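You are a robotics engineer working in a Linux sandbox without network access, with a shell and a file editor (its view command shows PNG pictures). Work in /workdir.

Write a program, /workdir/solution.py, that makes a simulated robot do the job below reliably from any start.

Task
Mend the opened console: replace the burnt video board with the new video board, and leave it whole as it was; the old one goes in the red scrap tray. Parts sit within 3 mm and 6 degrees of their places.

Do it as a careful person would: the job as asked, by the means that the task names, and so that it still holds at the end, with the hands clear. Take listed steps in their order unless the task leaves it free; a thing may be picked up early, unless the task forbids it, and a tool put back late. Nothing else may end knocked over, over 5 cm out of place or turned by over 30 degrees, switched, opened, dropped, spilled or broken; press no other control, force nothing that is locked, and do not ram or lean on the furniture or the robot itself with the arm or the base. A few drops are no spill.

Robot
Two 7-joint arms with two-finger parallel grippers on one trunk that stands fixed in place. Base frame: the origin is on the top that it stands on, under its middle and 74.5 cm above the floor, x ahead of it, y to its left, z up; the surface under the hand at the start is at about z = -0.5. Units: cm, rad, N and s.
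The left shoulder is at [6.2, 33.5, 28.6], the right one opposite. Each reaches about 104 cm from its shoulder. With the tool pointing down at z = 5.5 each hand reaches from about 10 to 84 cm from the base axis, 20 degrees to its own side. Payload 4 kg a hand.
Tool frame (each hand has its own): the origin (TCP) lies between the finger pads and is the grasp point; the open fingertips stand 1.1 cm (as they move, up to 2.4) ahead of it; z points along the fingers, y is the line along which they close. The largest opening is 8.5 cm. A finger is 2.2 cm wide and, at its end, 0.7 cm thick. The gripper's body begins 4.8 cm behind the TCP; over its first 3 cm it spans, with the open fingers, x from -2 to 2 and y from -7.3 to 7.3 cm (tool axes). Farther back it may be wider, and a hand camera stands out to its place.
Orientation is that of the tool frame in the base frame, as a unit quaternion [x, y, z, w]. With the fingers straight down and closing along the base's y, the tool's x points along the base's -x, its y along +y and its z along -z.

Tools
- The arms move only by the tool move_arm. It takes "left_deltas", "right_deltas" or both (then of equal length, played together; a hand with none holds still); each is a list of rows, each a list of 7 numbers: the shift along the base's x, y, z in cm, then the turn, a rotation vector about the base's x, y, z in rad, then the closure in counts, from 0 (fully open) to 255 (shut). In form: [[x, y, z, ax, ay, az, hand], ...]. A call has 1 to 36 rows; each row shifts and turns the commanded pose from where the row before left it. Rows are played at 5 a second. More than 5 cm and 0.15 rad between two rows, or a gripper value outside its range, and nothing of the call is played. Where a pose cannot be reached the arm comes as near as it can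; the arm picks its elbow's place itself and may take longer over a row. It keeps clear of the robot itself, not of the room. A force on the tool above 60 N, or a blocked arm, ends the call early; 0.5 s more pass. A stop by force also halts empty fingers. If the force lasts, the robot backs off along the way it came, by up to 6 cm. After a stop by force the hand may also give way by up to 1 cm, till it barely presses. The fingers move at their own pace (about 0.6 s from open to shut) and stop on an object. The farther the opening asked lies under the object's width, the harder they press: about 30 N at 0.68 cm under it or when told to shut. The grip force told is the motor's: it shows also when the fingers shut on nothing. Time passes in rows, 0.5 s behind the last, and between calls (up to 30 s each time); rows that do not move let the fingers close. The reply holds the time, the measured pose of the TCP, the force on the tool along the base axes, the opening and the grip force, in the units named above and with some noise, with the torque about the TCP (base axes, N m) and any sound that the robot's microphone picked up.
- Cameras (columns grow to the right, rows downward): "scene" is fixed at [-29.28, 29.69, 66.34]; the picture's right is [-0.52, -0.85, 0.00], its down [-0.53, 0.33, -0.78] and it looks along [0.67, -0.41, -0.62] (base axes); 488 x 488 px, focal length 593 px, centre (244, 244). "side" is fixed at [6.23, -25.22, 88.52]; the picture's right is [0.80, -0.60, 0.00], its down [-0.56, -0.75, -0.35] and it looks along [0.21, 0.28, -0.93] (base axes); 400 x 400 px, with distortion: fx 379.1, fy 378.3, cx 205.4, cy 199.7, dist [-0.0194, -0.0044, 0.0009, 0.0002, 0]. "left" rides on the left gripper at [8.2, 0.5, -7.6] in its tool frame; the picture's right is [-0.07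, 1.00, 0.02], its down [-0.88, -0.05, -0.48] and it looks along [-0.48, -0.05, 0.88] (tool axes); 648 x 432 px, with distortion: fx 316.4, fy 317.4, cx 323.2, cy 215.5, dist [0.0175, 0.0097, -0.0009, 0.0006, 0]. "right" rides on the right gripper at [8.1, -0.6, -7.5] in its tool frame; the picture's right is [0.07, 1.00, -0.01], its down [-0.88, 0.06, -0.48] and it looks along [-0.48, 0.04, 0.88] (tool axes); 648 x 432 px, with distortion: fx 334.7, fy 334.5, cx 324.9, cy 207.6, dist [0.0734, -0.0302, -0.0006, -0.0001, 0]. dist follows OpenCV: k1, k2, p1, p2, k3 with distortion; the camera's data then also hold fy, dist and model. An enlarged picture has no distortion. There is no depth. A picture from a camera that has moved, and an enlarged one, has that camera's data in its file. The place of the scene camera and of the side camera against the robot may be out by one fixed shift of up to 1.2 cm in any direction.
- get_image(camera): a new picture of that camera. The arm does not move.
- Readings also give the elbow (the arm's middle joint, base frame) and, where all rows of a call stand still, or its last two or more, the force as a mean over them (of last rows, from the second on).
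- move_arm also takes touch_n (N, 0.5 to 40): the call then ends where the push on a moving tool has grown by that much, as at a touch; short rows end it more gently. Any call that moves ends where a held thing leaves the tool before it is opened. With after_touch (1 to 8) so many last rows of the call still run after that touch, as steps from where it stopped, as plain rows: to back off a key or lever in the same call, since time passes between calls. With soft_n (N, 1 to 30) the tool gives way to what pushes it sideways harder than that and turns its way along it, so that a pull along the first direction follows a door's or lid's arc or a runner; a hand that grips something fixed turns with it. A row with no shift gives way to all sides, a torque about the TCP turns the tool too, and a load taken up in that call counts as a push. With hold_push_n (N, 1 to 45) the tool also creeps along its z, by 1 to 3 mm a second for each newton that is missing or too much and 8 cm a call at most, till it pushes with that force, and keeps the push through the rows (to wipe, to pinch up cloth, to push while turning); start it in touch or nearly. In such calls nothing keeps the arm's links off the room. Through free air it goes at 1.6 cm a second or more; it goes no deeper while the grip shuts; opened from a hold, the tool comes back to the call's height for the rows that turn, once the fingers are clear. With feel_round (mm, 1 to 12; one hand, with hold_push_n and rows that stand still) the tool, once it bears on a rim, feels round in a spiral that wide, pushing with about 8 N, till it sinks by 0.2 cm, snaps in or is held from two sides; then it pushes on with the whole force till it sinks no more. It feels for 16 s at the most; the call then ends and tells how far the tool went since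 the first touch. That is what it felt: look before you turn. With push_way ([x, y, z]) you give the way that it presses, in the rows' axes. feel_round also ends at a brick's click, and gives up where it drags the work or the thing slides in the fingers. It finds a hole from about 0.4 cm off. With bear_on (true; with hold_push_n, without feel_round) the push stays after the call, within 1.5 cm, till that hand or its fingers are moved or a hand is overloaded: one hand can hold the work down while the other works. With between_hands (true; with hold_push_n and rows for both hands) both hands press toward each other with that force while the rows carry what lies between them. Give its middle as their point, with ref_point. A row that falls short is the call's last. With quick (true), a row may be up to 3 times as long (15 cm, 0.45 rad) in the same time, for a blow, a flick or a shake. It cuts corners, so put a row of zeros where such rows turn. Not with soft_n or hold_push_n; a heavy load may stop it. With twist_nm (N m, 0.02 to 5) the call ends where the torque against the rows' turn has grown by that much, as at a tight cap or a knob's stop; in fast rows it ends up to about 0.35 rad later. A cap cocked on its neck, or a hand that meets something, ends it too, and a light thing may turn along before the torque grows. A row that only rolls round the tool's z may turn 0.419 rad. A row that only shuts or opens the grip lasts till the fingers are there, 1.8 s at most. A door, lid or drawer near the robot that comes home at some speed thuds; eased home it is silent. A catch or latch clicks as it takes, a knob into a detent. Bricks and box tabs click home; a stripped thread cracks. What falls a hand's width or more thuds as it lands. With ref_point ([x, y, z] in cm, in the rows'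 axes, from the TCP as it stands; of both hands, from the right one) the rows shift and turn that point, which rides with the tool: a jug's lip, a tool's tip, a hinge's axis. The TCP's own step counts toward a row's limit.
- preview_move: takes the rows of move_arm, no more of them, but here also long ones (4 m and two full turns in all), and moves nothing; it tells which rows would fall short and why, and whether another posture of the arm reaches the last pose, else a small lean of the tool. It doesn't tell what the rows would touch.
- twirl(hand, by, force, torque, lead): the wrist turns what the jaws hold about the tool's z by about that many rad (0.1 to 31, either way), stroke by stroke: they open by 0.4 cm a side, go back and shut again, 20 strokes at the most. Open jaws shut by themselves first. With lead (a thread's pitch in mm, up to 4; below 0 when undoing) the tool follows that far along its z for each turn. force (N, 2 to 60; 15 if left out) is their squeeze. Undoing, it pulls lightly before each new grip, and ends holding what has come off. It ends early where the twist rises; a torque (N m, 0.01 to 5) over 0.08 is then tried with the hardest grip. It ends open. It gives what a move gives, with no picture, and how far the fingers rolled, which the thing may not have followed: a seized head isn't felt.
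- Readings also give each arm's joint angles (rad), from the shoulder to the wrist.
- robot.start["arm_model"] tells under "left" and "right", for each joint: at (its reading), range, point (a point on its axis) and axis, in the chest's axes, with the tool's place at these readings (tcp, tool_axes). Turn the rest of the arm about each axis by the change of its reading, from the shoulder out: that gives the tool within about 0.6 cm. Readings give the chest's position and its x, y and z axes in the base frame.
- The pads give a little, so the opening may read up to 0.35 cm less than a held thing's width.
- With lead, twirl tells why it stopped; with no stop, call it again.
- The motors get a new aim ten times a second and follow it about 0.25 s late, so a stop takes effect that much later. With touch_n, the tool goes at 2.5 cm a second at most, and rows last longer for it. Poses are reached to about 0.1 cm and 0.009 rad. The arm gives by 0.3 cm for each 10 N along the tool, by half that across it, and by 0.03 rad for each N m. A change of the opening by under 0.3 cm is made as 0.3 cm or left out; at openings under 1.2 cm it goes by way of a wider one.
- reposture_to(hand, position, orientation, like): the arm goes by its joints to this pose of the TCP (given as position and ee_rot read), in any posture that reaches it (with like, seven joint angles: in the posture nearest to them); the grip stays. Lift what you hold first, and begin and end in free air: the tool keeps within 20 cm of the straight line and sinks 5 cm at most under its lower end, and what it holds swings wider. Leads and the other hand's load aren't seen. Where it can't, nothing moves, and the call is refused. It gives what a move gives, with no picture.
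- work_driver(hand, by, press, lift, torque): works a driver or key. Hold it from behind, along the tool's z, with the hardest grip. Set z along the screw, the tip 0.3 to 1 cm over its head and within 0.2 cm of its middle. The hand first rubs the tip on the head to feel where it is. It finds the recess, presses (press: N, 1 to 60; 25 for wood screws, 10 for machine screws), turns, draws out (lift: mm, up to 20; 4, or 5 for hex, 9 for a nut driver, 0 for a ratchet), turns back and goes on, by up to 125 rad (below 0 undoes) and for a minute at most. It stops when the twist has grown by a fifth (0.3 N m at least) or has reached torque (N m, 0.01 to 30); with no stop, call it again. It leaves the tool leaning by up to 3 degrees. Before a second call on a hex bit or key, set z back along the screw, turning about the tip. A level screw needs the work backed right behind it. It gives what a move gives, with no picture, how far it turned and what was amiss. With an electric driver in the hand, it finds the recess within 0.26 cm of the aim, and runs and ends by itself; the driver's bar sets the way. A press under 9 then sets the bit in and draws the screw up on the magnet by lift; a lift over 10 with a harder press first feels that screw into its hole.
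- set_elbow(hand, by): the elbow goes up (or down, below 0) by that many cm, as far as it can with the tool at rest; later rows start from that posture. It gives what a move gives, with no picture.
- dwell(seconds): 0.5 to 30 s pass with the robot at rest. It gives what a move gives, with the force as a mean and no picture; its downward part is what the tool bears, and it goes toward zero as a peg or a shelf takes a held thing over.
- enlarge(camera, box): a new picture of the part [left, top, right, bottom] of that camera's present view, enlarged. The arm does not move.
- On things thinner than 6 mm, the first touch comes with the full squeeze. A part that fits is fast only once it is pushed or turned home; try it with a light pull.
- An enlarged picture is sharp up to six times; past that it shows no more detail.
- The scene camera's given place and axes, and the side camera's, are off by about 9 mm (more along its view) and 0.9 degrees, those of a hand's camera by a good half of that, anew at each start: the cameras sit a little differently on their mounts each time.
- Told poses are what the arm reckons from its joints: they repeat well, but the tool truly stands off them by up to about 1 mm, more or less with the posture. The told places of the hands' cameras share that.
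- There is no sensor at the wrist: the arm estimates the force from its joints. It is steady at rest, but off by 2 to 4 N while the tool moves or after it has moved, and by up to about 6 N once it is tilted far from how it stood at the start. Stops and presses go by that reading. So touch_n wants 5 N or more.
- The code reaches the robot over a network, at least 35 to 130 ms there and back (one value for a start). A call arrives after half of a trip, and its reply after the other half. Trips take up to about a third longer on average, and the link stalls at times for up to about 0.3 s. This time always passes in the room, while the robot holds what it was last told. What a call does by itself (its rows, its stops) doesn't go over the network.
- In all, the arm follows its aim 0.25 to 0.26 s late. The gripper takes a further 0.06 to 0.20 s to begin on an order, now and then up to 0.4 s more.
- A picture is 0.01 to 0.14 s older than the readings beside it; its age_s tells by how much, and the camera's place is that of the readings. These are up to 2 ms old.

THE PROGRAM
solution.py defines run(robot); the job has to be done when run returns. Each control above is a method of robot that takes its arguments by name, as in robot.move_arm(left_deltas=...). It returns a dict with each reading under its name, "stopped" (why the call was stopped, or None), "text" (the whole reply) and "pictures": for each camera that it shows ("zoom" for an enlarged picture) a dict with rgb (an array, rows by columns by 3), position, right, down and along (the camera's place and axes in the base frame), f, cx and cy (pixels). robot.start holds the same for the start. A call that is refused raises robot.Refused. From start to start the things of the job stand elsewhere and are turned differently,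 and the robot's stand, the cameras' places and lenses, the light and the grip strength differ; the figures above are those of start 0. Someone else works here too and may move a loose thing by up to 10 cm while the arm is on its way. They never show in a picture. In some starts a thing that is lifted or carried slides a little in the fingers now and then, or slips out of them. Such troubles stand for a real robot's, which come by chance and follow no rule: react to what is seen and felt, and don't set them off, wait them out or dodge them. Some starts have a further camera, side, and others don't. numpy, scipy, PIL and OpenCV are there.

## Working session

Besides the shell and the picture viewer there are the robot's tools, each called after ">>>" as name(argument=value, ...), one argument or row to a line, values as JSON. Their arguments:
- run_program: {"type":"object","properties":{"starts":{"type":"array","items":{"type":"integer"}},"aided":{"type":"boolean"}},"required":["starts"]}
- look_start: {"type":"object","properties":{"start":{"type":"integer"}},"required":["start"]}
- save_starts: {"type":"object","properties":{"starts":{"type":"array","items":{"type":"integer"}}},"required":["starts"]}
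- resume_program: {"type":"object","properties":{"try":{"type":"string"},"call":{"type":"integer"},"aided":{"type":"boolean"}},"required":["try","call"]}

Start 0 reads:
time_s: 0.0
left_position: [36.95, 7.01, 34.51]
left_ee_rot: [0.001, 1.0, 0.0, 0.0]
left_force: [0.0, 0.0, 0.0]
left_wrist_torque: [0.0, 0.0, 0.0]
left_width: 8.51
left_grasp_force: 0.0
left_joint angles: [0.428, 0.243, -0.351, 1.473, 0.084, 1.44, 2.363]
left_elbow: [15.19, 29.4, 69.51]
right_position: [40.68, -21.4, 34.29]
right_ee_rot: [-0.001, 1.0, 0.0, 0.001]
right_force: [0.0, 0.0, 0.0]
right_wrist_torque: [0.0, 0.0, 0.0]
right_width: 8.51
right_grasp_force: 0.1
right_joint angles: [-0.51, 0.271, -1.072, 1.576, 0.239, 1.436, 2.564]
right_elbow: [14.92, -39.01, 69.3]
chest position: [-0.01, 0.01, 28.59]
chest axes: [[1.0, 0.0, 0.0], [0.0, 1.0, 0.0], [0.0, 0.0, 1.0]]
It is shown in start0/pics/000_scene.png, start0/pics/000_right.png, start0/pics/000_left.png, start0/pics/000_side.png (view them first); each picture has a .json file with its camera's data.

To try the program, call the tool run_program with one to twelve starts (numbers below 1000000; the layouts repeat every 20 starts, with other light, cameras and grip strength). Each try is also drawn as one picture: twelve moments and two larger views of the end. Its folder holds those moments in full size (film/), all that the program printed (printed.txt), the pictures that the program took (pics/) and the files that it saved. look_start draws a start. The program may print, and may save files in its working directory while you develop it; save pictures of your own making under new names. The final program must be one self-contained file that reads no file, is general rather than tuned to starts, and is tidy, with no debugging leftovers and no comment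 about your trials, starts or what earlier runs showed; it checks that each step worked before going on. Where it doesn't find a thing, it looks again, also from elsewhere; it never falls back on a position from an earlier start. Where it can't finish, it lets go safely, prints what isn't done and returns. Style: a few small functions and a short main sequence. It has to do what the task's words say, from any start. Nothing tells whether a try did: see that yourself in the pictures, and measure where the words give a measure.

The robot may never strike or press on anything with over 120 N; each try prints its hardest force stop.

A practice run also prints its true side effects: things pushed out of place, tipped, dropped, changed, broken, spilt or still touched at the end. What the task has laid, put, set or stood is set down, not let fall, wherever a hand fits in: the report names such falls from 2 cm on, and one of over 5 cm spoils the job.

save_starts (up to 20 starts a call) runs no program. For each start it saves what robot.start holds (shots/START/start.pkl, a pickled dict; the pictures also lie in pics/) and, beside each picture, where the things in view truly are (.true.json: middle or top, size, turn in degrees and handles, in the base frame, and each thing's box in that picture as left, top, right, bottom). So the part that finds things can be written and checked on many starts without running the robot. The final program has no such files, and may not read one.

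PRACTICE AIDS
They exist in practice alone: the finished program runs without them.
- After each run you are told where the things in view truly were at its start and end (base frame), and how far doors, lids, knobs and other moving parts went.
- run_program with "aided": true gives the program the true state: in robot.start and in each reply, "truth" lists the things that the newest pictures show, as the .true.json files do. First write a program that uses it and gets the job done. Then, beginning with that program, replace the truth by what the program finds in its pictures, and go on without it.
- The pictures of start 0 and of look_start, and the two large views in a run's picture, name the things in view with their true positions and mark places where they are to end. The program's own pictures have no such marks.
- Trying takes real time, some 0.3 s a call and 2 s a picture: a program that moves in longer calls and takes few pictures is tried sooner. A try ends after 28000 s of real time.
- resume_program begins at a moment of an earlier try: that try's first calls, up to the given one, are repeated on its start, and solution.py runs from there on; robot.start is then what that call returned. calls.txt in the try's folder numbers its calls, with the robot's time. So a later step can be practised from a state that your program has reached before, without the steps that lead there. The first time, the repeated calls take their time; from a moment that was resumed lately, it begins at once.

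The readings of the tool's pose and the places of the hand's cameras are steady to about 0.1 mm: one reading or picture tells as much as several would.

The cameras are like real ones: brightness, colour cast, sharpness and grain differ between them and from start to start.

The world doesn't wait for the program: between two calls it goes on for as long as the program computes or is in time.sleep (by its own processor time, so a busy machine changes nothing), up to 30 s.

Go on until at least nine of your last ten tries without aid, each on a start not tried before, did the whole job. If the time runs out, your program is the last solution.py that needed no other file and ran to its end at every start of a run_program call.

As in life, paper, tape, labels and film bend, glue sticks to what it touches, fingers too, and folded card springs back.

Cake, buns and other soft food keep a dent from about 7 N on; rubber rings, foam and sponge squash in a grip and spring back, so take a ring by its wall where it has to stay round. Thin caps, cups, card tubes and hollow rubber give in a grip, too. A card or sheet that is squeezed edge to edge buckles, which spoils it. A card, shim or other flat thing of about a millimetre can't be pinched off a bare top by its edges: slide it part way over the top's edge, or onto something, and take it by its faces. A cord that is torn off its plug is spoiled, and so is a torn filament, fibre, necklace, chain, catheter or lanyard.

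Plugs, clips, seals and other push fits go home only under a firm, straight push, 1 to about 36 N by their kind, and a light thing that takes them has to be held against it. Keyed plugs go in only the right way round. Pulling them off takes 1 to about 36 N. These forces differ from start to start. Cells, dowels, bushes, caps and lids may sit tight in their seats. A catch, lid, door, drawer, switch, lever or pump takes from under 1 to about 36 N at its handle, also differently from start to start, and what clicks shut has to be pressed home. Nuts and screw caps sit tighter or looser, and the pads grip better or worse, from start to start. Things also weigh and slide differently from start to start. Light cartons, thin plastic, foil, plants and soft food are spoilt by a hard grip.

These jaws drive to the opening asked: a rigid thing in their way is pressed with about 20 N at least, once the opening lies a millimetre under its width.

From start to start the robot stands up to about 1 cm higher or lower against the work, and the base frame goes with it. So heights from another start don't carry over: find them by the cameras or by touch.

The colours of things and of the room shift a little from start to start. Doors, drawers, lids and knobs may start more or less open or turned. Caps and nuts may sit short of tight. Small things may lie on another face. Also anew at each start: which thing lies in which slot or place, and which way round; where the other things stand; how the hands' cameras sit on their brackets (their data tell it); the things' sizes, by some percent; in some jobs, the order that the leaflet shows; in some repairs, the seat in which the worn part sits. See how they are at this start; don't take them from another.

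```bash
cd /workdir && ls -laR . | head -60 && for f in start0/pics/*.json; do echo $f; cat $f; echo; done; nproc; free -g
```

```text
.:
total 16
drwxr-xr-x  4 agent agent 4096 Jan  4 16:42 .
drwxr-xr-x 22 root  root  4096 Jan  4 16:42 ..
drwxr-xr-x  2 agent agent 4096 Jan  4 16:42 pics
drwxr-xr-x  3 agent agent 4096 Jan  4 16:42 start0

./pics:
total 8
drwxr-xr-x 2 agent agent 4096 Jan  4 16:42 .
drwxr-xr-x 4 agent agent 4096 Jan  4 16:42 ..

./start0:
total 12
drwxr-xr-x 3 agent agent 4096 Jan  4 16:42 .
drwxr-xr-x 4 agent agent 4096 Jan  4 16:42 ..
drwxr-xr-x 2 agent agent 4096 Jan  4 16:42 pics

./start0/pics:
total 1408
drwxr-xr-x 2 agent agent   4096 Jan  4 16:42 .
drwxr-xr-x 3 agent agent   4096 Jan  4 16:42 ..
-rw-r--r-- 1 agent agent    272 Jan  1  1970 000_left.json
-rw-r--r-- 1 agent agent 377825 Jan  1  1970 000_left.png
-rw-r--r-- 1 agent agent    276 Jan  1  1970 000_right.json
-rw-r--r-- 1 agent agent 420475 Jan  1  1970 000_right.png
-rw-r--r-- 1 agent agent    197 Jan  1  1970 000_scene.json
-rw-r--r-- 1 agent agent 373715 Jan  1  1970 000_scene.png
-rw-r--r-- 1 agent agent    274 Jan  1  1970 000_side.json
-rw-r--r-- 1 agent agent 236452 Jan  1  1970 000_side.png
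start0/pics/000_left.json
{"position": [28.91, 7.48, 42.02], "right": [0.0671, 0.9976, -0.0159], "down": [0.8767, -0.0514, 0.4783], "along": [0.4764, -0.046, -0.878], "f": 316.4, "cx": 323.2, "cy": 215.5, "fy": 317.4, "dist": [0.0175, 0.0097, -0.0009, 0.0006, 0], "model": "radial", "age_s": 0.035}
start0/pics/000_right.json
{"position": [32.56, -21.96, 41.84], "right": [-0.0742, 0.9973, 0.0057], "down": [0.8749, 0.0623, 0.4803], "along": [0.4786, 0.0407, -0.8771], "f": 334.7, "cx": 324.9, "cy": 207.6, "fy": 334.5, "dist": [0.0734, -0.0302, -0.0006, -0.0001, 0], "model": "radial", "age_s": 0.015}
start0/pics/000_scene.json
{"position": [-29.28, 29.69, 66.34], "right": [-0.5241, -0.8517, 0.0], "down": [-0.5299, 0.3261, -0.7829], "along": [0.6668, -0.4103, -0.6222], "f": 593.4, "cx": 244.0, "cy": 244.0, "age_s": 0.035}
start0/pics/000_side.json
{"position": [6.23, -25.22, 88.52], "right": [0.8026, -0.5965, 0.0], "down": [-0.5576, -0.7504, -0.3549], "along": [0.2117, 0.2848, -0.9349], "f": 379.1, "cx": 205.4, "cy": 199.7, "fy": 378.3, "dist": [-0.0194, -0.0044, 0.0009, 0.0002, 0], "model": "radial", "age_s": 0.036}
2
               total        used        free      shared  buff/cache   available
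Mem:               3           0           3           0           0           3
Swap:              0           0           0
```

View /workdir/start0/pics/000_scene.png

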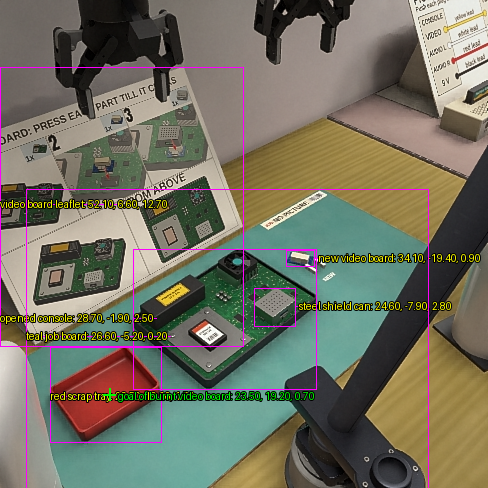

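View /workdir/start0/pics/000_right.png

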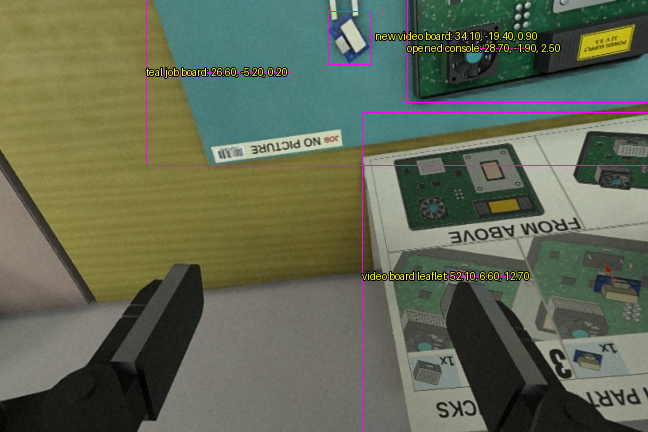

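View /workdir/start0/pics/000_left.png

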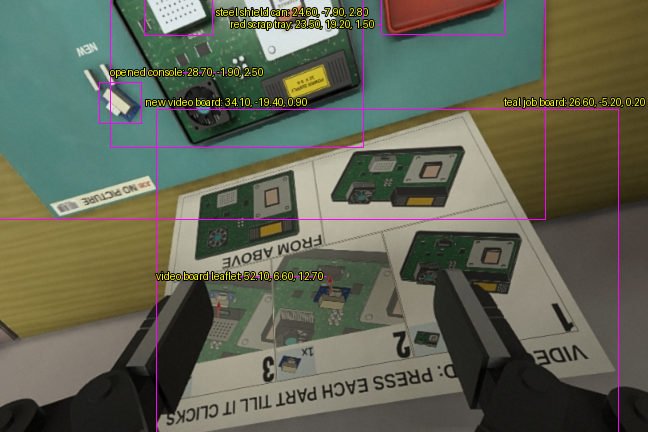

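View /workdir/start0/pics/000_side.png

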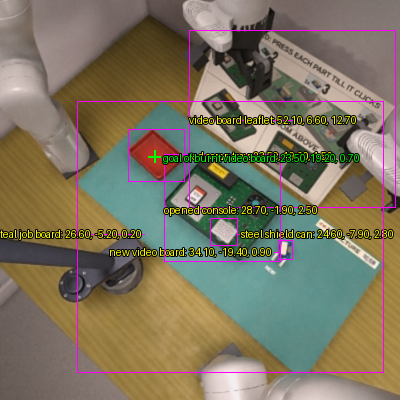

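>>> save_starts(
  starts=[0,1,2,3,4,5,6,7,8,9,10,11,12,13,14,15,16,17,18,19],
)

```text
shots/0: start.pkl, pics/000_scene.true.json, pics/000_right.true.json, pics/000_left.true.json, pics/000_side.true.json
shots/1: start.pkl, pics/000_scene.true.json, pics/000_right.true.json, pics/000_left.true.json, pics/000_side.true.json
shots/2: start.pkl, pics/000_scene.true.json, pics/000_right.true.json, pics/000_left.true.json, pics/000_side.true.json
shots/3: start.pkl, pics/000_scene.true.json, pics/000_right.true.json, pics/000_left.true.json, pics/000_side.true.json
shots/4: start.pkl, pics/000_scene.true.json, pics/000_right.true.json, pics/000_left.true.json, pics/000_side.true.json
shots/5: start.pkl, pics/000_scene.true.json, pics/000_right.true.json, pics/000_left.true.json, pics/000_side.true.json
shots/6: start.pkl, pics/000_scene.true.json, pics/000_right.true.json, pics/000_left.true.json, pics/000_side.true.json
shots/7: start.pkl, pics/000_scene.true.json, pics/000_right.true.json, pics/000_left.true.json, pics/000_side.true.json
shots/8: start.pkl, pics/000_scene.true.json, pics/000_right.true.json, pics/000_left.true.json, pics/000_side.true.json
shots/9: start.pkl, pics/000_scene.true.json, pics/000_right.true.json, pics/000_left.true.json, pics/000_side.true.json
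shots/10: start.pkl, pics/000_scene.true.json, pics/000_right.true.json, pics/000_left.true.json, pics/000_side.true.json
shots/11: start.pkl, pics/000_scene.true.json, pics/000_right.true.json, pics/000_left.true.json, pics/000_side.true.json
shots/12: start.pkl, pics/000_scene.true.json, pics/000_right.true.json, pics/000_left.true.json, pics/000_side.true.json
shots/13: start.pkl, pics/000_scene.true.json, pics/000_right.true.json, pics/000_left.true.json, pics/000_side.true.json
shots/14: start.pkl, pics/000_scene.true.json, pics/000_right.true.json, pics/000_left.true.json, pics/000_side.true.json
shots/15: start.pkl, pics/000_scene.true.json, pics/000_right.true.json, pics/000_left.true.json, pics/000_side.true.json
shots/16: start.pkl, pics/000_scene.true.json, pics/000_right.true.json, pics/000_left.true.json, pics/000_side.true.json
shots/17: start.pkl, pics/000_scene.true.json, pics/000_right.true.json, pics/000_left.true.json, pics/000_side.true.json
shots/18: start.pkl, pics/000_scene.true.json, pics/000_right.true.json, pics/000_left.true.json, pics/000_side.true.json
shots/19: start.pkl, pics/000_scene.true.json, pics/000_right.true.json, pics/000_left.true.json, pics/000_side.true.json
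```

```bash
cd /workdir && ls shots/0 shots/0/pics && cat shots/0/pics/000_scene.true.json; echo; cat shots/0/pics/000_side.true.json; python3 -c "
import pickle
d=pickle.load(open('shots/0/start.pkl','rb'))
for k,v in d.items():
    if k=='pictures':
        for c,p in v.items(): print(c,{a:(b if a!='rgb' else b.shape) for a,b in p.items()})
    else: print(k,repr(v))
"; python3 -c "import cv2,scipy,numpy,sys;print(cv2.__version__,scipy.__version__,numpy.__version__,sys.version)"; pip list 2>/dev/null
```

```text
shots/0:
pics
start.pkl

shots/0/pics:
000_left.json
000_left.png
000_left.true.json
000_right.json
000_right.png
000_right.true.json
000_scene.json
000_scene.png
000_scene.true.json
000_side.json
000_side.png
000_side.true.json
{"time_s": 0.0, "things": [{"name": "new video board", "centre": [34.1, -19.4, 0.9], "size": [4.1, 2.8, 1.3], "yaw": 41.0, "tilt": 0, "foot_top_z": [0.2, 1.6], "box": [286, 250, 314, 266]}, {"name": "steel shield can", "centre": [24.6, -7.9, 2.8], "size": [5.1, 3.9, 2.0], "yaw": -75.0, "tilt": 0, "foot_top_z": [1.8, 3.8], "box": [254, 288, 295, 326]}, {"name": "red scrap tray", "top": [23.5, 19.2, 0.7], "size": [11.1, 8.4], "yaw": -81.0}, {"name": "video board leaflet", "centre": [52.1, 6.6, 12.7], "size": [42.0, 19.3, 26.5], "yaw": -77.0, "tilt": 0, "foot_top_z": [-0.5, 26.0], "box": [0, 67, 243, 346]}, {"name": "opened console", "centre": [28.7, -1.9, 2.5], "size": [23.4, 16.8, 4.6], "yaw": -75.0, "tilt": 0, "foot_top_z": [0.2, 4.8], "box": [133, 249, 316, 389]}, {"name": "teal job board", "centre": [26.6, -5.2, 0.2], "size": [70.5, 32.7, 1.6], "yaw": -77.0, "tilt": 0, "foot_top_z": [-0.5, 1.0], "box": [26, 189, 428, 488]}, {"name": "red scrap tray", "centre": [23.5, 19.2, 1.5], "size": [11.7, 9.0, 2.5], "yaw": 99.0, "tilt": 0, "foot_top_z":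 [0.2, 2.7], "box": [50, 347, 161, 442]}]}
{"time_s": 0.0, "things": [{"name": "new video board", "centre": [34.1, -19.4, 0.9], "size": [4.1, 2.8, 1.3], "yaw": 41.0, "tilt": 0, "foot_top_z": [0.2, 1.6], "box": [278, 240, 292, 259]}, {"name": "steel shield can", "centre": [24.6, -7.9, 2.8], "size": [5.1, 3.9, 2.0], "yaw": -75.0, "tilt": 0, "foot_top_z": [1.8, 3.8], "box": [210, 218, 237, 245]}, {"name": "red scrap tray", "top": [23.5, 19.2, 0.7], "size": [11.1, 8.4], "yaw": -81.0}, {"name": "video board leaflet", "centre": [52.1, 6.6, 12.7], "size": [42.0, 19.3, 26.5], "yaw": -77.0, "tilt": 0, "foot_top_z": [-0.5, 26.0], "box": [189, 30, 395, 207]}, {"name": "opened console", "centre": [28.7, -1.9, 2.5], "size": [23.4, 16.8, 4.6], "yaw": -75.0, "tilt": 0, "foot_top_z": [0.2, 4.8], "box": [164, 154, 280, 261]}, {"name": "teal job board", "centre": [26.6, -5.2, 0.2], "size": [70.5, 32.7, 1.6], "yaw": -77.0, "tilt": 0, "foot_top_z": [-0.5, 1.0], "box": [77, 101, 383, 372]}, {"name": "red scrap tray", "centre": [23.5, 19.2, 1.5], "size": [11.7, 9.0, 2.5], "yaw": 99.0, "tilt": 0, "foot_top_z": [0.2, 2.7], "box": [128, 129, 184, 181]}]}stopped None
text 'time_s: 0.0\nleft_position: [36.95, 7.01, 34.51]\nleft_ee_rot: [0.001, 1.0, 0.0, 0.0]\nleft_force: [0.0, 0.0, 0.0]\nleft_wrist_torque: [0.0, 0.0, 0.0]\nleft_width: 8.51\nleft_grasp_force: 0.0\nleft_joint angles: [0.428, 0.243, -0.351, 1.473, 0.084, 1.44, 2.363]\nleft_elbow: [15.19, 29.4, 69.51]\nright_position: [40.68, -21.4, 34.29]\nright_ee_rot: [-0.001, 1.0, 0.0, 0.001]\nright_force: [0.0, 0.0, 0.0]\nright_wrist_torque: [0.0, 0.0, 0.0]\nright_width: 8.51\nright_grasp_force: 0.1\nright_joint angles: [-0.51, 0.271, -1.072, 1.576, 0.239, 1.436, 2.564]\nright_elbow: [14.92, -39.01, 69.3]\nchest position: [-0.01, 0.01, 28.59]\nchest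 axes: [[1.0, 0.0, 0.0], [0.0, 1.0, 0.0], [0.0, 0.0, 1.0]]'
time_s 0.0
left_position [36.95, 7.01, 34.51]
left_ee_rot [0.001, 1.0, 0.0, 0.0]
left_force [0.0, 0.0, 0.0]
left_wrist_torque [0.0, 0.0, 0.0]
left_width 8.51
left_grasp_force 0.0
left_joint angles [0.428, 0.243, -0.351, 1.473, 0.084, 1.44, 2.363]
left_elbow [15.19, 29.4, 69.51]
right_position [40.68, -21.4, 34.29]
right_ee_rot [-0.001, 1.0, 0.0, 0.001]
right_force [0.0, 0.0, 0.0]
right_wrist_torque [0.0, 0.0, 0.0]
right_width 8.51
right_grasp_force 0.1
right_joint angles [-0.51, 0.271, -1.072, 1.576, 0.239, 1.436, 2.564]
right_elbow [14.92, -39.01, 69.3]
chest position [-0.01, 0.01, 28.59]
chest axes [[1.0, 0.0, 0.0], [0.0, 1.0, 0.0], [0.0, 0.0, 1.0]]
scene {'position': array([-29.28,  29.69,  66.34]), 'right': array([-0.5241, -0.8517,  0.    ]), 'down': array([-0.5299,  0.3261, -0.7829]), 'along': array([ 0.6668, -0.4103, -0.6222]), 'f': 593.4, 'cx': 244.0, 'cy': 244.0, 'age_s': 0.035, 'rgb': (488, 488, 3)}
right {'position': array([ 32.56, -21.96,  41.84]), 'right': array([-0.0742,  0.9973,  0.0057]), 'down': array([0.8749, 0.0623, 0.4803]), 'along': array([ 0.4786,  0.0407, -0.8771]), 'f': 334.7, 'cx': 324.9, 'cy': 207.6, 'fy': 334.5, 'dist': array([ 0.0734, -0.0302, -0.0006, -0.0001,  0.    ]), 'model': 'radial', 'age_s': 0.015, 'rgb': (432, 648, 3)}
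left {'position': array([28.91,  7.48, 42.02]), 'right': array([ 0.0671,  0.9976, -0.0159]), 'down': array([ 0.8767, -0.0514,  0.4783]), 'along': array([ 0.4764, -0.046 , -0.878 ]), 'f': 316.4, 'cx': 323.2, 'cy': 215.5, 'fy': 317.4, 'dist': array([ 0.0175,  0.0097, -0.0009,  0.0006,  0.    ]), 'model': 'radial', 'age_s': 0.035, 'rgb': (432, 648, 3)}
side {'position': array([  6.23, -25.22,  88.52]), 'right': array([ 0.8026, -0.5965,  0.    ]), 'down': array([-0.5576, -0.7504, -0.3549]), 'along': array([ 0.2117,  0.2848, -0.9349]), 'f': 379.1, 'cx': 205.4, 'cy': 199.7, 'fy': 378.3, 'dist': array([-0.0194, -0.0044,  0.0009,  0.0002,  0.    ]), 'model': 'radial', 'age_s': 0.036, 'rgb': (400, 400, 3)}
arm_model {'left': {'at': [0.42761, 0.24278, -0.35116, 1.47271, 0.08378, 1.44077, 2.3623], 'range': [[-3.05433, 3.05433], [-2.19911, 2.19911], [-3.05433, 3.05433], [0.03491, 2.53073], [-3.05433, 3.05433], [-2.04204, 2.04204], [-3.05433, 3.05433]], 'point': [[6.0, 33.0, -12.83], [6.22, 33.49, 0.0], [11.09, 31.97, 20.42], [15.25, 29.42, 40.9], [29.5, 14.43, 38.25], [36.95, 7.03, 36.88], [36.95, 7.02, 20.14]], 'axis': [[0.0, 0.0, -1.0], [0.4147, 0.9099, 0.0], [0.2187, -0.0997, 0.9707], [0.6932, 0.716, -0.0827], [0.7049, -0.6974, -0.1295], [0.7034, 0.7108, 0.0004], [0.0004, 0.0001, -1.0]], 'slides': [False, False, False, False, False, False, False], 'tcp': [36.95, 7.02, 5.93], 'tool_axes': [[-1.0, 0.0009, -0.0004], [0.0009, 1.0, 0.0001], [0.0004, 0.0001, -1.0]]}, 'right': {'at': [-0.51033, 0.27018, -1.07181, 1.57638, 0.23928, 1.43588, 2.56424], 'range': [[-3.05433, 3.05433], [-2.19911, 2.19911], [-3.05433, 3.05433], [0.03491, 2.53073], [-3.05433, 3.05433], [-2.04204, 2.04204], [-3.05433, 3.05433]], 'point': [[6.0, -33.0, -12.83], [5.74, -33.47, 0.0], [10.33, -36.77, 20.28], [14.9,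 -38.98, 40.7], [31.88, -27.16, 38.08], [40.66, -21.41, 36.67], [40.68, -21.39, 19.92]], 'axis': [[0.0, 0.0, 1.0], [0.4884, 0.8726, 0.0], [-0.2329, 0.1304, -0.9637], [-0.5046, 0.8309, 0.2343], [-0.83, -0.5416, 0.1331], [-0.5465, 0.8374, -0.0005], [-0.0014, -0.0003, 1.0]], 'slides': [False, False, False, False, False, False, False], 'tcp': [40.7, -21.38, 5.72], 'tool_axes': [[-1.0, -0.0009, -0.0014], [-0.0009, 1.0, 0.0003], [0.0014, 0.0003, -1.0]]}}
4.12.0 1.16.1 2.3.5 3.13.15 (main, Aug  5 2026, 12:25:43) [GCC 15.3.0]
```

```bash
cd /workdir && cat > /tmp/m.py <<'E'
import json,pickle,glob,numpy as np,cv2
ims=[]
for s in range(20):
    d=pickle.load(open(f'shots/{s}/start.pkl','rb'))
    T={}
    for f in glob.glob(f'shots/{s}/pics/*.true.json'):
        for t in json.load(open(f))['things']:
            if 'centre' in t: T[t['name']]=t
    print(s,d['left_position'],d['right_position'],list(d['pictures']), d['pictures']['scene']['position'],d['pictures']['scene']['rgb'].shape,d['pictures']['left']['rgb'].shape, d['pictures']['left']['f'],d['pictures']['right']['f'])
    for n,t in sorted(T.items()): print('    ',n,t['centre'],t['size'],t['yaw'],t['tilt'],t['foot_top_z'])
    ims.append(cv2.resize(d['pictures']['scene']['rgb'],(488,488)))
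for k in range(2):
  m=np.vstack([np.hstack(ims[k*10+i*4:k*10+i*4+4]+[np.zeros_like(ims[0])]*4)[:,:488*4] if i<2 else np.hstack(ims[k*10+8:k*10+10]+[np.zeros_like(ims[0])]*2) for i in range(3)])
  cv2.imwrite(f'/tmp/m{k}.png',m[...,::-1])
E
python3 /tmp/m.py
```

```text
0 [36.95, 7.01, 34.51] [40.68, -21.4, 34.29] ['scene', 'right', 'left', 'side'] [-29.28  29.69  66.34] (488, 488, 3) (432, 648, 3) 316.4 334.7
     new video board [34.1, -19.4, 0.9] [4.1, 2.8, 1.3] 41.0 0 [0.2, 1.6]
     opened console [28.7, -1.9, 2.5] [23.4, 16.8, 4.6] -75.0 0 [0.2, 4.8]
     red scrap tray [23.5, 19.2, 1.5] [11.7, 9.0, 2.5] 99.0 0 [0.2, 2.7]
     steel shield can [24.6, -7.9, 2.8] [5.1, 3.9, 2.0] -75.0 0 [1.8, 3.8]
     teal job board [26.6, -5.2, 0.2] [70.5, 32.7, 1.6] -77.0 0 [-0.5, 1.0]
     video board leaflet [52.1, 6.6, 12.7] [42.0, 19.3, 26.5] -77.0 0 [-0.5, 26.0]
1 [45.13, 8.52, 30.38] [36.71, -27.57, 34.69] ['scene', 'right', 'left', 'side'] [-15.79 -33.31  72.2 ] (488, 488, 3) (432, 648, 3) 351.3 366.5
     new video board [41.5, -25.7, 0.8] [4.7, 3.2, 1.5] 135.0 0 [0.1, 1.5]
     opened console [37.4, -6.5, 2.7] [26.6, 19.2, 5.2] -102.0 0 [0.0, 5.3]
     red scrap tray [40.7, 15.1, 1.2] [11.5, 8.8, 2.3] 79.0 0 [0.1, 2.3]
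     steel shield can [30.3, -10.5, 3.0] [5.7, 4.5, 2.2] -102.0 0 [1.9, 4.1]
     teal job board [35.4, -7.7, 0.1] [71.2, 32.3, 1.6] -101.0 0 [-0.7, 0.8]
     video board leaflet [62.3, -14.5, 12.5] [42.0, 19.3, 26.5] -101.0 0 [-0.7, 25.8]
2 [44.3, 12.36, 27.18] [41.37, -20.08, 34.39] ['scene', 'right', 'left', 'side'] [ 3.11 37.44 80.62] (488, 488, 3) (432, 648, 3) 310.4 317.9
     new video board [37.4, -20.5, 0.9] [4.4, 3.0, 1.4] -120.0 17 [-0.2, 2.0]
     opened console [37.1, -1.3, 2.2] [25.1, 18.1, 4.9] -88.0 0 [-0.2, 4.7]
     red scrap tray [38.2, 20.7, 1.1] [11.6, 8.8, 2.6] 83.0 0 [-0.2, 2.3]
     steel shield can [31.4, -6.5, 2.5] [5.4, 4.2, 2.1] -88.0 0 [1.5, 3.6]
     teal job board [34.3, -2.4, -0.2] [75.8, 34.0, 1.5] -92.0 0 [-1.0, 0.5]
     video board leaflet [62.2, -4.5, 12.3] [42.0, 19.3, 26.5] -92.0 0 [-1.0, 25.6]
3 [43.13, 16.16, 34.97] [49.39, -22.67, 29.74] ['scene', 'right', 'left', 'side'] [ -6.55 -39.62  69.69] (488, 488, 3) (432, 648, 3) 312.8 279.8
     new video board [38.8, -16.0, 0.8] [4.5, 3.1, 1.4] 86.0 0 [0.1, 1.5]
     opened console [38.1, 1.0, 2.6] [25.5, 18.4, 5.0] -93.0 0 [0.1, 5.1]
     red scrap tray [42.7, 24.2, 1.3] [10.4, 9.1, 2.5] -106.0 0 [0.1, 2.6]
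     steel shield can [31.9, -3.8, 2.9] [5.5, 4.3, 2.1] -93.0 0 [1.8, 4.0]
     teal job board [37.3, -2.8, 0.1] [75.6, 33.7, 1.5] -99.0 0 [-0.6, 0.8]
     video board leaflet [64.2, -7.2, 12.6] [42.0, 19.3, 26.5] -99.0 0 [-0.6, 25.9]
4 [47.93, 25.62, 25.95] [36.61, -8.44, 33.79] ['scene', 'right', 'left', 'side'] [-6.58 40.71 80.8 ] (488, 488, 3) (432, 648, 3) 334.1 340.7
     new video board [47.3, -13.0, 1.5] [4.7, 3.2, 1.5] -143.0 0 [0.7, 2.2]
     opened console [36.3, 7.8, 3.3] [26.6, 19.2, 5.2] -78.0 0 [0.7, 5.9]
     red scrap tray [32.9, 29.3, 1.9] [10.4, 8.5, 2.4] 118.0 0 [0.7, 3.1]
     steel shield can [31.3, 1.2, 3.7] [5.8, 4.5, 2.2] -78.0 0 [2.5, 4.8]
     teal job board [35.1, 4.5, 0.7] [74.6, 31.5, 1.6] -78.0 0 [-0.1, 1.5]
     video board leaflet [61.7, 10.3, 13.2] [42.0, 19.3, 26.5] -78.0 0 [-0.1, 26.5]
5 [42.82, 16.7, 30.57] [47.61, -26.22, 33.34] ['scene', 'right', 'left', 'side'] [  9.81 -39.88  80.26] (488, 488, 3) (432, 648, 3) 318.7 343.5
     new video board [38.2, -23.8, 2.1] [4.6, 3.1, 1.5] -11.0 0 [1.3, 2.8]
     opened console [39.8, -2.4, 3.1] [26.2, 18.9, 5.1] -81.0 0 [0.6, 5.7]
     red scrap tray [40.7, 21.0, 1.7] [11.4, 8.3, 2.3] 73.0 0 [0.6, 2.9]
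     steel shield can [34.6, -8.5, 3.5] [5.7, 4.4, 2.2] -81.0 0 [2.4, 4.6]
     teal job board [37.0, -5.3, 0.6] [75.5, 32.3, 1.5] -92.0 0 [-0.2, 1.3]
     video board leaflet [64.3, -6.1, 13.1] [42.0, 19.3, 26.5] -92.0 0 [-0.2, 26.3]
6 [41.29, 20.23, 34.78] [46.85, -27.55, 35.59] ['scene', 'right', 'left', 'side'] [-26.44 -32.29  62.69] (488, 488, 3) (432, 648, 3) 296.0 308.3
     new video board [42.0, -20.0, 1.1] [4.7, 3.2, 1.5] 146.0 0 [0.4, 1.9]
     opened console [37.6, -0.3, 3.0] [26.5, 19.1, 5.2] -104.0 0 [0.4, 5.6]
     red scrap tray [41.3, 20.9, 1.5] [11.5, 9.1, 2.3] 171.0 0 [0.4, 2.7]
     steel shield can [30.4, -4.0, 3.3] [5.7, 4.5, 2.2] -104.0 0 [2.2, 4.4]
     teal job board [36.4, -2.8, 0.4] [70.4, 31.7, 1.6] -103.0 0 [-0.4, 1.2]
     video board leaflet [63.5, -8.8, 12.9] [42.0, 19.3, 26.5] -104.0 0 [-0.4, 26.1]
7 [41.63, 19.4, 30.58] [46.53, -28.09, 30.05] ['scene', 'right', 'left', 'side'] [-11.32 -40.04  67.09] (488, 488, 3) (432, 648, 3) 332.0 311.8
     new video board [44.0, -17.8, 1.3] [4.6, 3.1, 1.5] -16.0 0 [0.5, 2.0]
     opened console [39.3, -1.0, 3.1] [26.2, 18.9, 5.1] -94.0 0 [0.5, 5.7]
     red scrap tray [42.0, 19.4, 1.7] [10.3, 8.7, 2.3] 72.0 0 [0.5, 2.8]
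     steel shield can [32.9, -5.8, 3.4] [5.7, 4.4, 2.2] -94.0 0 [2.3, 4.5]
     teal job board [37.2, -3.6, 0.5] [70.8, 32.3, 1.6] -94.0 0 [-0.3, 1.3]
     video board leaflet [64.8, -6.0, 13.0] [42.0, 19.3, 26.5] -95.0 0 [-0.3, 26.3]
8 [36.8, 7.91, 32.37] [48.0, -25.57, 31.31] ['scene', 'right', 'left', 'side'] [  9.11 -45.21  79.15] (488, 488, 3) (432, 648, 3) 319.8 292.3
     new video board [44.0, -24.7, 1.2] [4.1, 2.8, 1.3] -39.0 0 [0.5, 1.9]
     opened console [38.6, -5.6, 2.8] [23.5, 16.9, 4.6] -101.0 0 [0.5, 5.1]
     red scrap tray [37.8, 17.0, 1.7] [10.8, 9.6, 2.3] -107.0 0 [0.5, 2.9]
     steel shield can [32.4, -9.2, 3.1] [5.1, 3.9, 2.0] -101.0 0 [2.1, 4.1]
     teal job board [37.4, -7.0, 0.5] [74.8, 33.7, 1.6] -87.0 0 [-0.2, 1.3]
     video board leaflet [64.6, -5.4, 13.0] [42.0, 19.3, 26.5] -87.0 0 [-0.2, 26.3]
9 [43.82, 13.71, 33.25] [38.47, -25.09, 35.5] ['scene', 'right', 'left', 'side'] [-12.68  35.75  77.35] (488, 488, 3) (432, 648, 3) 346.0 286.3
     new video board [41.1, -23.7, 0.9] [4.5, 3.1, 1.4] 121.0 0 [0.1, 1.6]
     opened console [30.2, -2.5, 2.7] [25.8, 18.6, 5.1] -74.0 0 [0.1, 5.2]
     red scrap tray [25.5, 19.8, 1.4] [11.6, 8.9, 2.4] -141.0 0 [0.1, 2.6]
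     steel shield can [25.9, -9.1, 3.0] [5.6, 4.3, 2.2] -74.0 0 [1.9, 4.1]
     teal job board [30.5, -5.0, 0.1] [71.2, 33.5, 1.6] -80.0 0 [-0.6, 0.9]
     video board leaflet [57.3, -0.2, 12.6] [42.0, 19.3, 26.5] -80.0 0 [-0.6, 25.9]
10 [39.95, 22.76, 31.05] [44.29, -12.25, 29.06] ['scene', 'right', 'left', 'side'] [ 21.17 -59.08  55.76] (488, 488, 3) (432, 648, 3) 281.5 336.3
     new video board [45.0, -9.5, 1.4] [4.4, 3.0, 1.4] -89.0 0 [0.7, 2.1]
     opened console [37.6, 4.9, 3.1] [25.0, 18.0, 4.9] -75.0 0 [0.7, 5.6]
     red scrap tray [34.3, 26.9, 1.8] [11.2, 8.6, 2.2] 80.0 0 [0.7, 2.9]
     steel shield can [33.4, -1.4, 3.4] [5.4, 4.2, 2.1] -75.0 0 [2.4, 4.5]
     teal job board [35.1, 2.0, 0.7] [71.9, 31.9, 1.6] -82.0 0 [-0.1, 1.4]
     video board leaflet [62.1, 5.9, 13.1] [42.0, 19.3, 26.5] -82.0 0 [-0.1, 26.4]
11 [48.57, 24.49, 30.87] [45.03, -9.31, 25.67] ['scene', 'right', 'left', 'side'] [-9.39 26.72 59.15] (488, 488, 3) (432, 648, 3) 331.2 282.2
     new video board [35.3, 1.8, 2.2] [4.6, 3.2, 1.5] -54.0 0 [1.4, 2.9]
     opened console [54.3, 4.0, 3.2] [26.4, 19.0, 5.2] -164.0 0 [0.6, 5.8]
     red scrap tray [73.6, 10.2, 1.9] [11.4, 8.5, 2.6] 15.0 0 [0.6, 3.2]
     steel shield can [47.5, 8.3, 3.5] [5.7, 4.4, 2.2] -164.0 0 [2.4, 4.6]
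     teal job board [50.3, 6.1, 0.6] [70.3, 32.4, 1.6] -165.0 0 [-0.2, 1.4]
     video board leaflet [57.2, -20.3, 13.1] [42.0, 19.3, 26.5] -165.0 0 [-0.2, 26.4]
12 [43.08, 16.02, 35.86] [45.28, -30.04, 30.9] ['scene', 'right', 'left', 'side'] [ -4.09 -61.37 110.21] (488, 488, 3) (432, 648, 3) 301.7 331.1
     new video board [40.4, -25.2, 1.3] [4.7, 3.2, 1.5] -83.0 0 [0.5, 2.0]
     opened console [33.7, -1.8, 3.2] [26.9, 19.4, 5.3] -79.0 0 [0.5, 5.8]
     red scrap tray [30.6, 19.3, 1.8] [10.6, 8.5, 2.6] 112.0 0 [0.5, 3.1]
     steel shield can [28.6, -8.2, 3.5] [5.8, 4.5, 2.3] -79.0 0 [2.4, 4.6]
     teal job board [32.4, -5.0, 0.5] [73.9, 31.7, 1.6] -79.0 0 [-0.2, 1.3]
     video board leaflet [59.2, 0.0, 13.0] [42.0, 19.3, 26.5] -79.0 0 [-0.2, 26.3]
13 [36.81, 7.82, 35.02] [51.88, -30.78, 28.35] ['scene', 'right', 'left', 'side'] [ -3.44 -39.98  82.86] (488, 488, 3) (432, 648, 3) 334.2 290.9
     new video board [37.8, -21.4, 0.8] [4.5, 3.1, 1.4] 125.0 0 [0.1, 1.5]
     opened console [34.8, -3.8, 2.6] [25.4, 18.3, 5.0] -88.0 0 [0.1, 5.1]
     red scrap tray [32.3, 17.1, 1.3] [11.5, 9.7, 2.4] 17.0 0 [0.1, 2.6]
     steel shield can [29.1, -9.0, 2.9] [5.5, 4.3, 2.1] -88.0 0 [1.9, 4.0]
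     teal job board [31.6, -8.0, 0.1] [70.5, 32.7, 1.5] -89.0 0 [-0.6, 0.9]
     video board leaflet [58.9, -7.3, 12.6] [42.0, 19.3, 26.5] -89.0 0 [-0.6, 25.9]
14 [44.39, 11.98, 33.9] [44.75, -30.89, 28.14] ['scene', 'right', 'left', 'side'] [-10.1   26.64  74.25] (488, 488, 3) (432, 648, 3) 301.1 283.0
     new video board [48.2, -22.5, 1.4] [4.6, 3.1, 1.4] -65.0 0 [0.7, 2.1]
     opened console [39.3, -2.7, 3.2] [25.9, 18.6, 5.1] -60.0 0 [0.7, 5.7]
     red scrap tray [35.3, 18.9, 1.8] [10.3, 9.0, 2.2] 43.0 0 [0.7, 2.9]
     steel shield can [36.7, -10.2, 3.5] [5.6, 4.3, 2.2] -60.0 0 [2.4, 4.6]
     teal job board [37.2, -4.4, 0.7] [74.1, 33.6, 1.5] -76.0 0 [-0.1, 1.4]
     video board leaflet [63.6, 2.0, 13.2] [42.0, 19.3, 26.5] -76.0 0 [-0.1, 26.4]
15 [48.12, 25.27, 25.9] [53.19, -24.21, 26.68] ['scene', 'right', 'left', 'side'] [ 51.56 -94.32  76.69] (488, 488, 3) (432, 648, 3) 281.0 319.9
     new video board [36.9, -16.0, 1.6] [4.6, 3.2, 1.5] -3.0 10 [0.4, 2.7]
     opened console [34.0, 4.0, 3.0] [26.4, 19.0, 5.2] -88.0 0 [0.4, 5.6]
     red scrap tray [34.6, 25.4, 1.6] [10.7, 9.5, 2.4] 98.0 0 [0.4, 2.8]
     steel shield can [28.1, -1.5, 3.3] [5.7, 4.4, 2.2] -88.0 0 [2.2, 4.4]
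     teal job board [32.1, 1.1, 0.4] [73.1, 33.8, 1.5] -88.0 0 [-0.3, 1.2]
     video board leaflet [59.4, 2.0, 12.9] [42.0, 19.3, 26.5] -88.0 0 [-0.3, 26.2]
16 [44.83, 10.22, 32.3] [50.81, -30.95, 27.11] ['scene', 'right', 'left', 'side'] [ 39.01 -62.76  68.87] (488, 488, 3) (432, 648, 3) 346.7 314.4
     new video board [42.1, -23.2, 1.4] [4.2, 2.9, 1.3] 35.0 0 [0.8, 2.1]
     opened console [37.3, -2.1, 3.1] [23.8, 17.1, 4.7] -102.0 0 [0.8, 5.4]
     red scrap tray [38.9, 20.0, 1.9] [11.3, 8.6, 2.3] -15.0 0 [0.8, 3.0]
     steel shield can [30.9, -5.6, 3.4] [5.1, 4.0, 2.0] -102.0 0 [2.4, 4.4]
     teal job board [36.2, -6.0, 0.8] [74.8, 32.3, 1.5] -96.0 0 [0.0, 1.5]
     video board leaflet [63.3, -8.8, 13.3] [42.0, 19.3, 26.5] -96.0 0 [0.0, 26.5]
17 [44.13, 12.99, 33.86] [42.57, -17.44, 33.04] ['scene', 'right', 'left', 'side'] [ 49.68 -94.48  75.09] (488, 488, 3) (432, 648, 3) 290.0 348.5
     new video board [37.4, -20.0, 0.9] [4.1, 2.8, 1.3] -50.0 0 [0.2, 1.5]
     opened console [38.8, -2.8, 2.5] [23.5, 16.9, 4.6] -96.0 0 [0.2, 4.8]
     red scrap tray [40.7, 20.0, 1.4] [10.2, 9.6, 2.4] -9.0 0 [0.2, 2.6]
     steel shield can [32.9, -6.9, 2.8] [5.1, 3.9, 2.0] -96.0 0 [1.8, 3.8]
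     teal job board [36.6, -6.9, 0.2] [74.5, 31.9, 1.5] -97.0 0 [-0.5, 1.0]
     video board leaflet [63.9, -10.1, 12.7] [42.0, 19.3, 26.5] -98.0 0 [-0.5, 26.0]
18 [43.76, 41.51, 29.75] [37.13, -5.54, 34.24] ['scene', 'right', 'left', 'side'] [-14.89  19.13  66.75] (488, 488, 3) (432, 648, 3) 305.8 277.8
     new video board [34.9, 0.6, 1.3] [4.4, 3.0, 1.4] 9.0 0 [0.6, 2.0]
     opened console [48.4, 13.7, 3.1] [24.9, 17.9, 4.9] -152.0 0 [0.6, 5.5]
     red scrap tray [66.6, 25.1, 1.9] [11.5, 9.3, 2.5] -78.0 0 [0.6, 3.1]
     steel shield can [41.3, 16.5, 3.4] [5.4, 4.2, 2.1] -152.0 0 [2.3, 4.4]
     teal job board [43.0, 12.0, 0.6] [72.2, 32.5, 1.5] -146.0 0 [-0.1, 1.4]
     video board leaflet [59.4, -9.9, 13.1] [42.0, 19.3, 26.5] -147.0 0 [-0.1, 26.4]
19 [36.05, 10.51, 34.81] [49.0, -23.49, 28.7] ['scene', 'right', 'left', 'side'] [ 42.79 -64.99  58.44] (488, 488, 3) (432, 648, 3) 274.5 332.4
     new video board [45.1, -20.0, 1.3] [4.7, 3.2, 1.5] 47.0 0 [0.6, 2.1]
     opened console [34.3, -1.7, 3.2] [26.5, 19.1, 5.2] -98.0 0 [0.6, 5.8]
     red scrap tray [33.1, 22.9, 1.8] [11.3, 9.2, 2.5] -128.0 0 [0.6, 3.1]
     steel shield can [27.5, -6.1, 3.5] [5.7, 4.5, 2.2] -98.0 0 [2.4, 4.6]
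     teal job board [33.4, -3.7, 0.6] [73.6, 32.4, 1.5] -87.0 0 [-0.2, 1.3]
     video board leaflet [61.0, -1.9, 13.1] [42.0, 19.3, 26.5] -87.0 0 [-0.2, 26.3]
```

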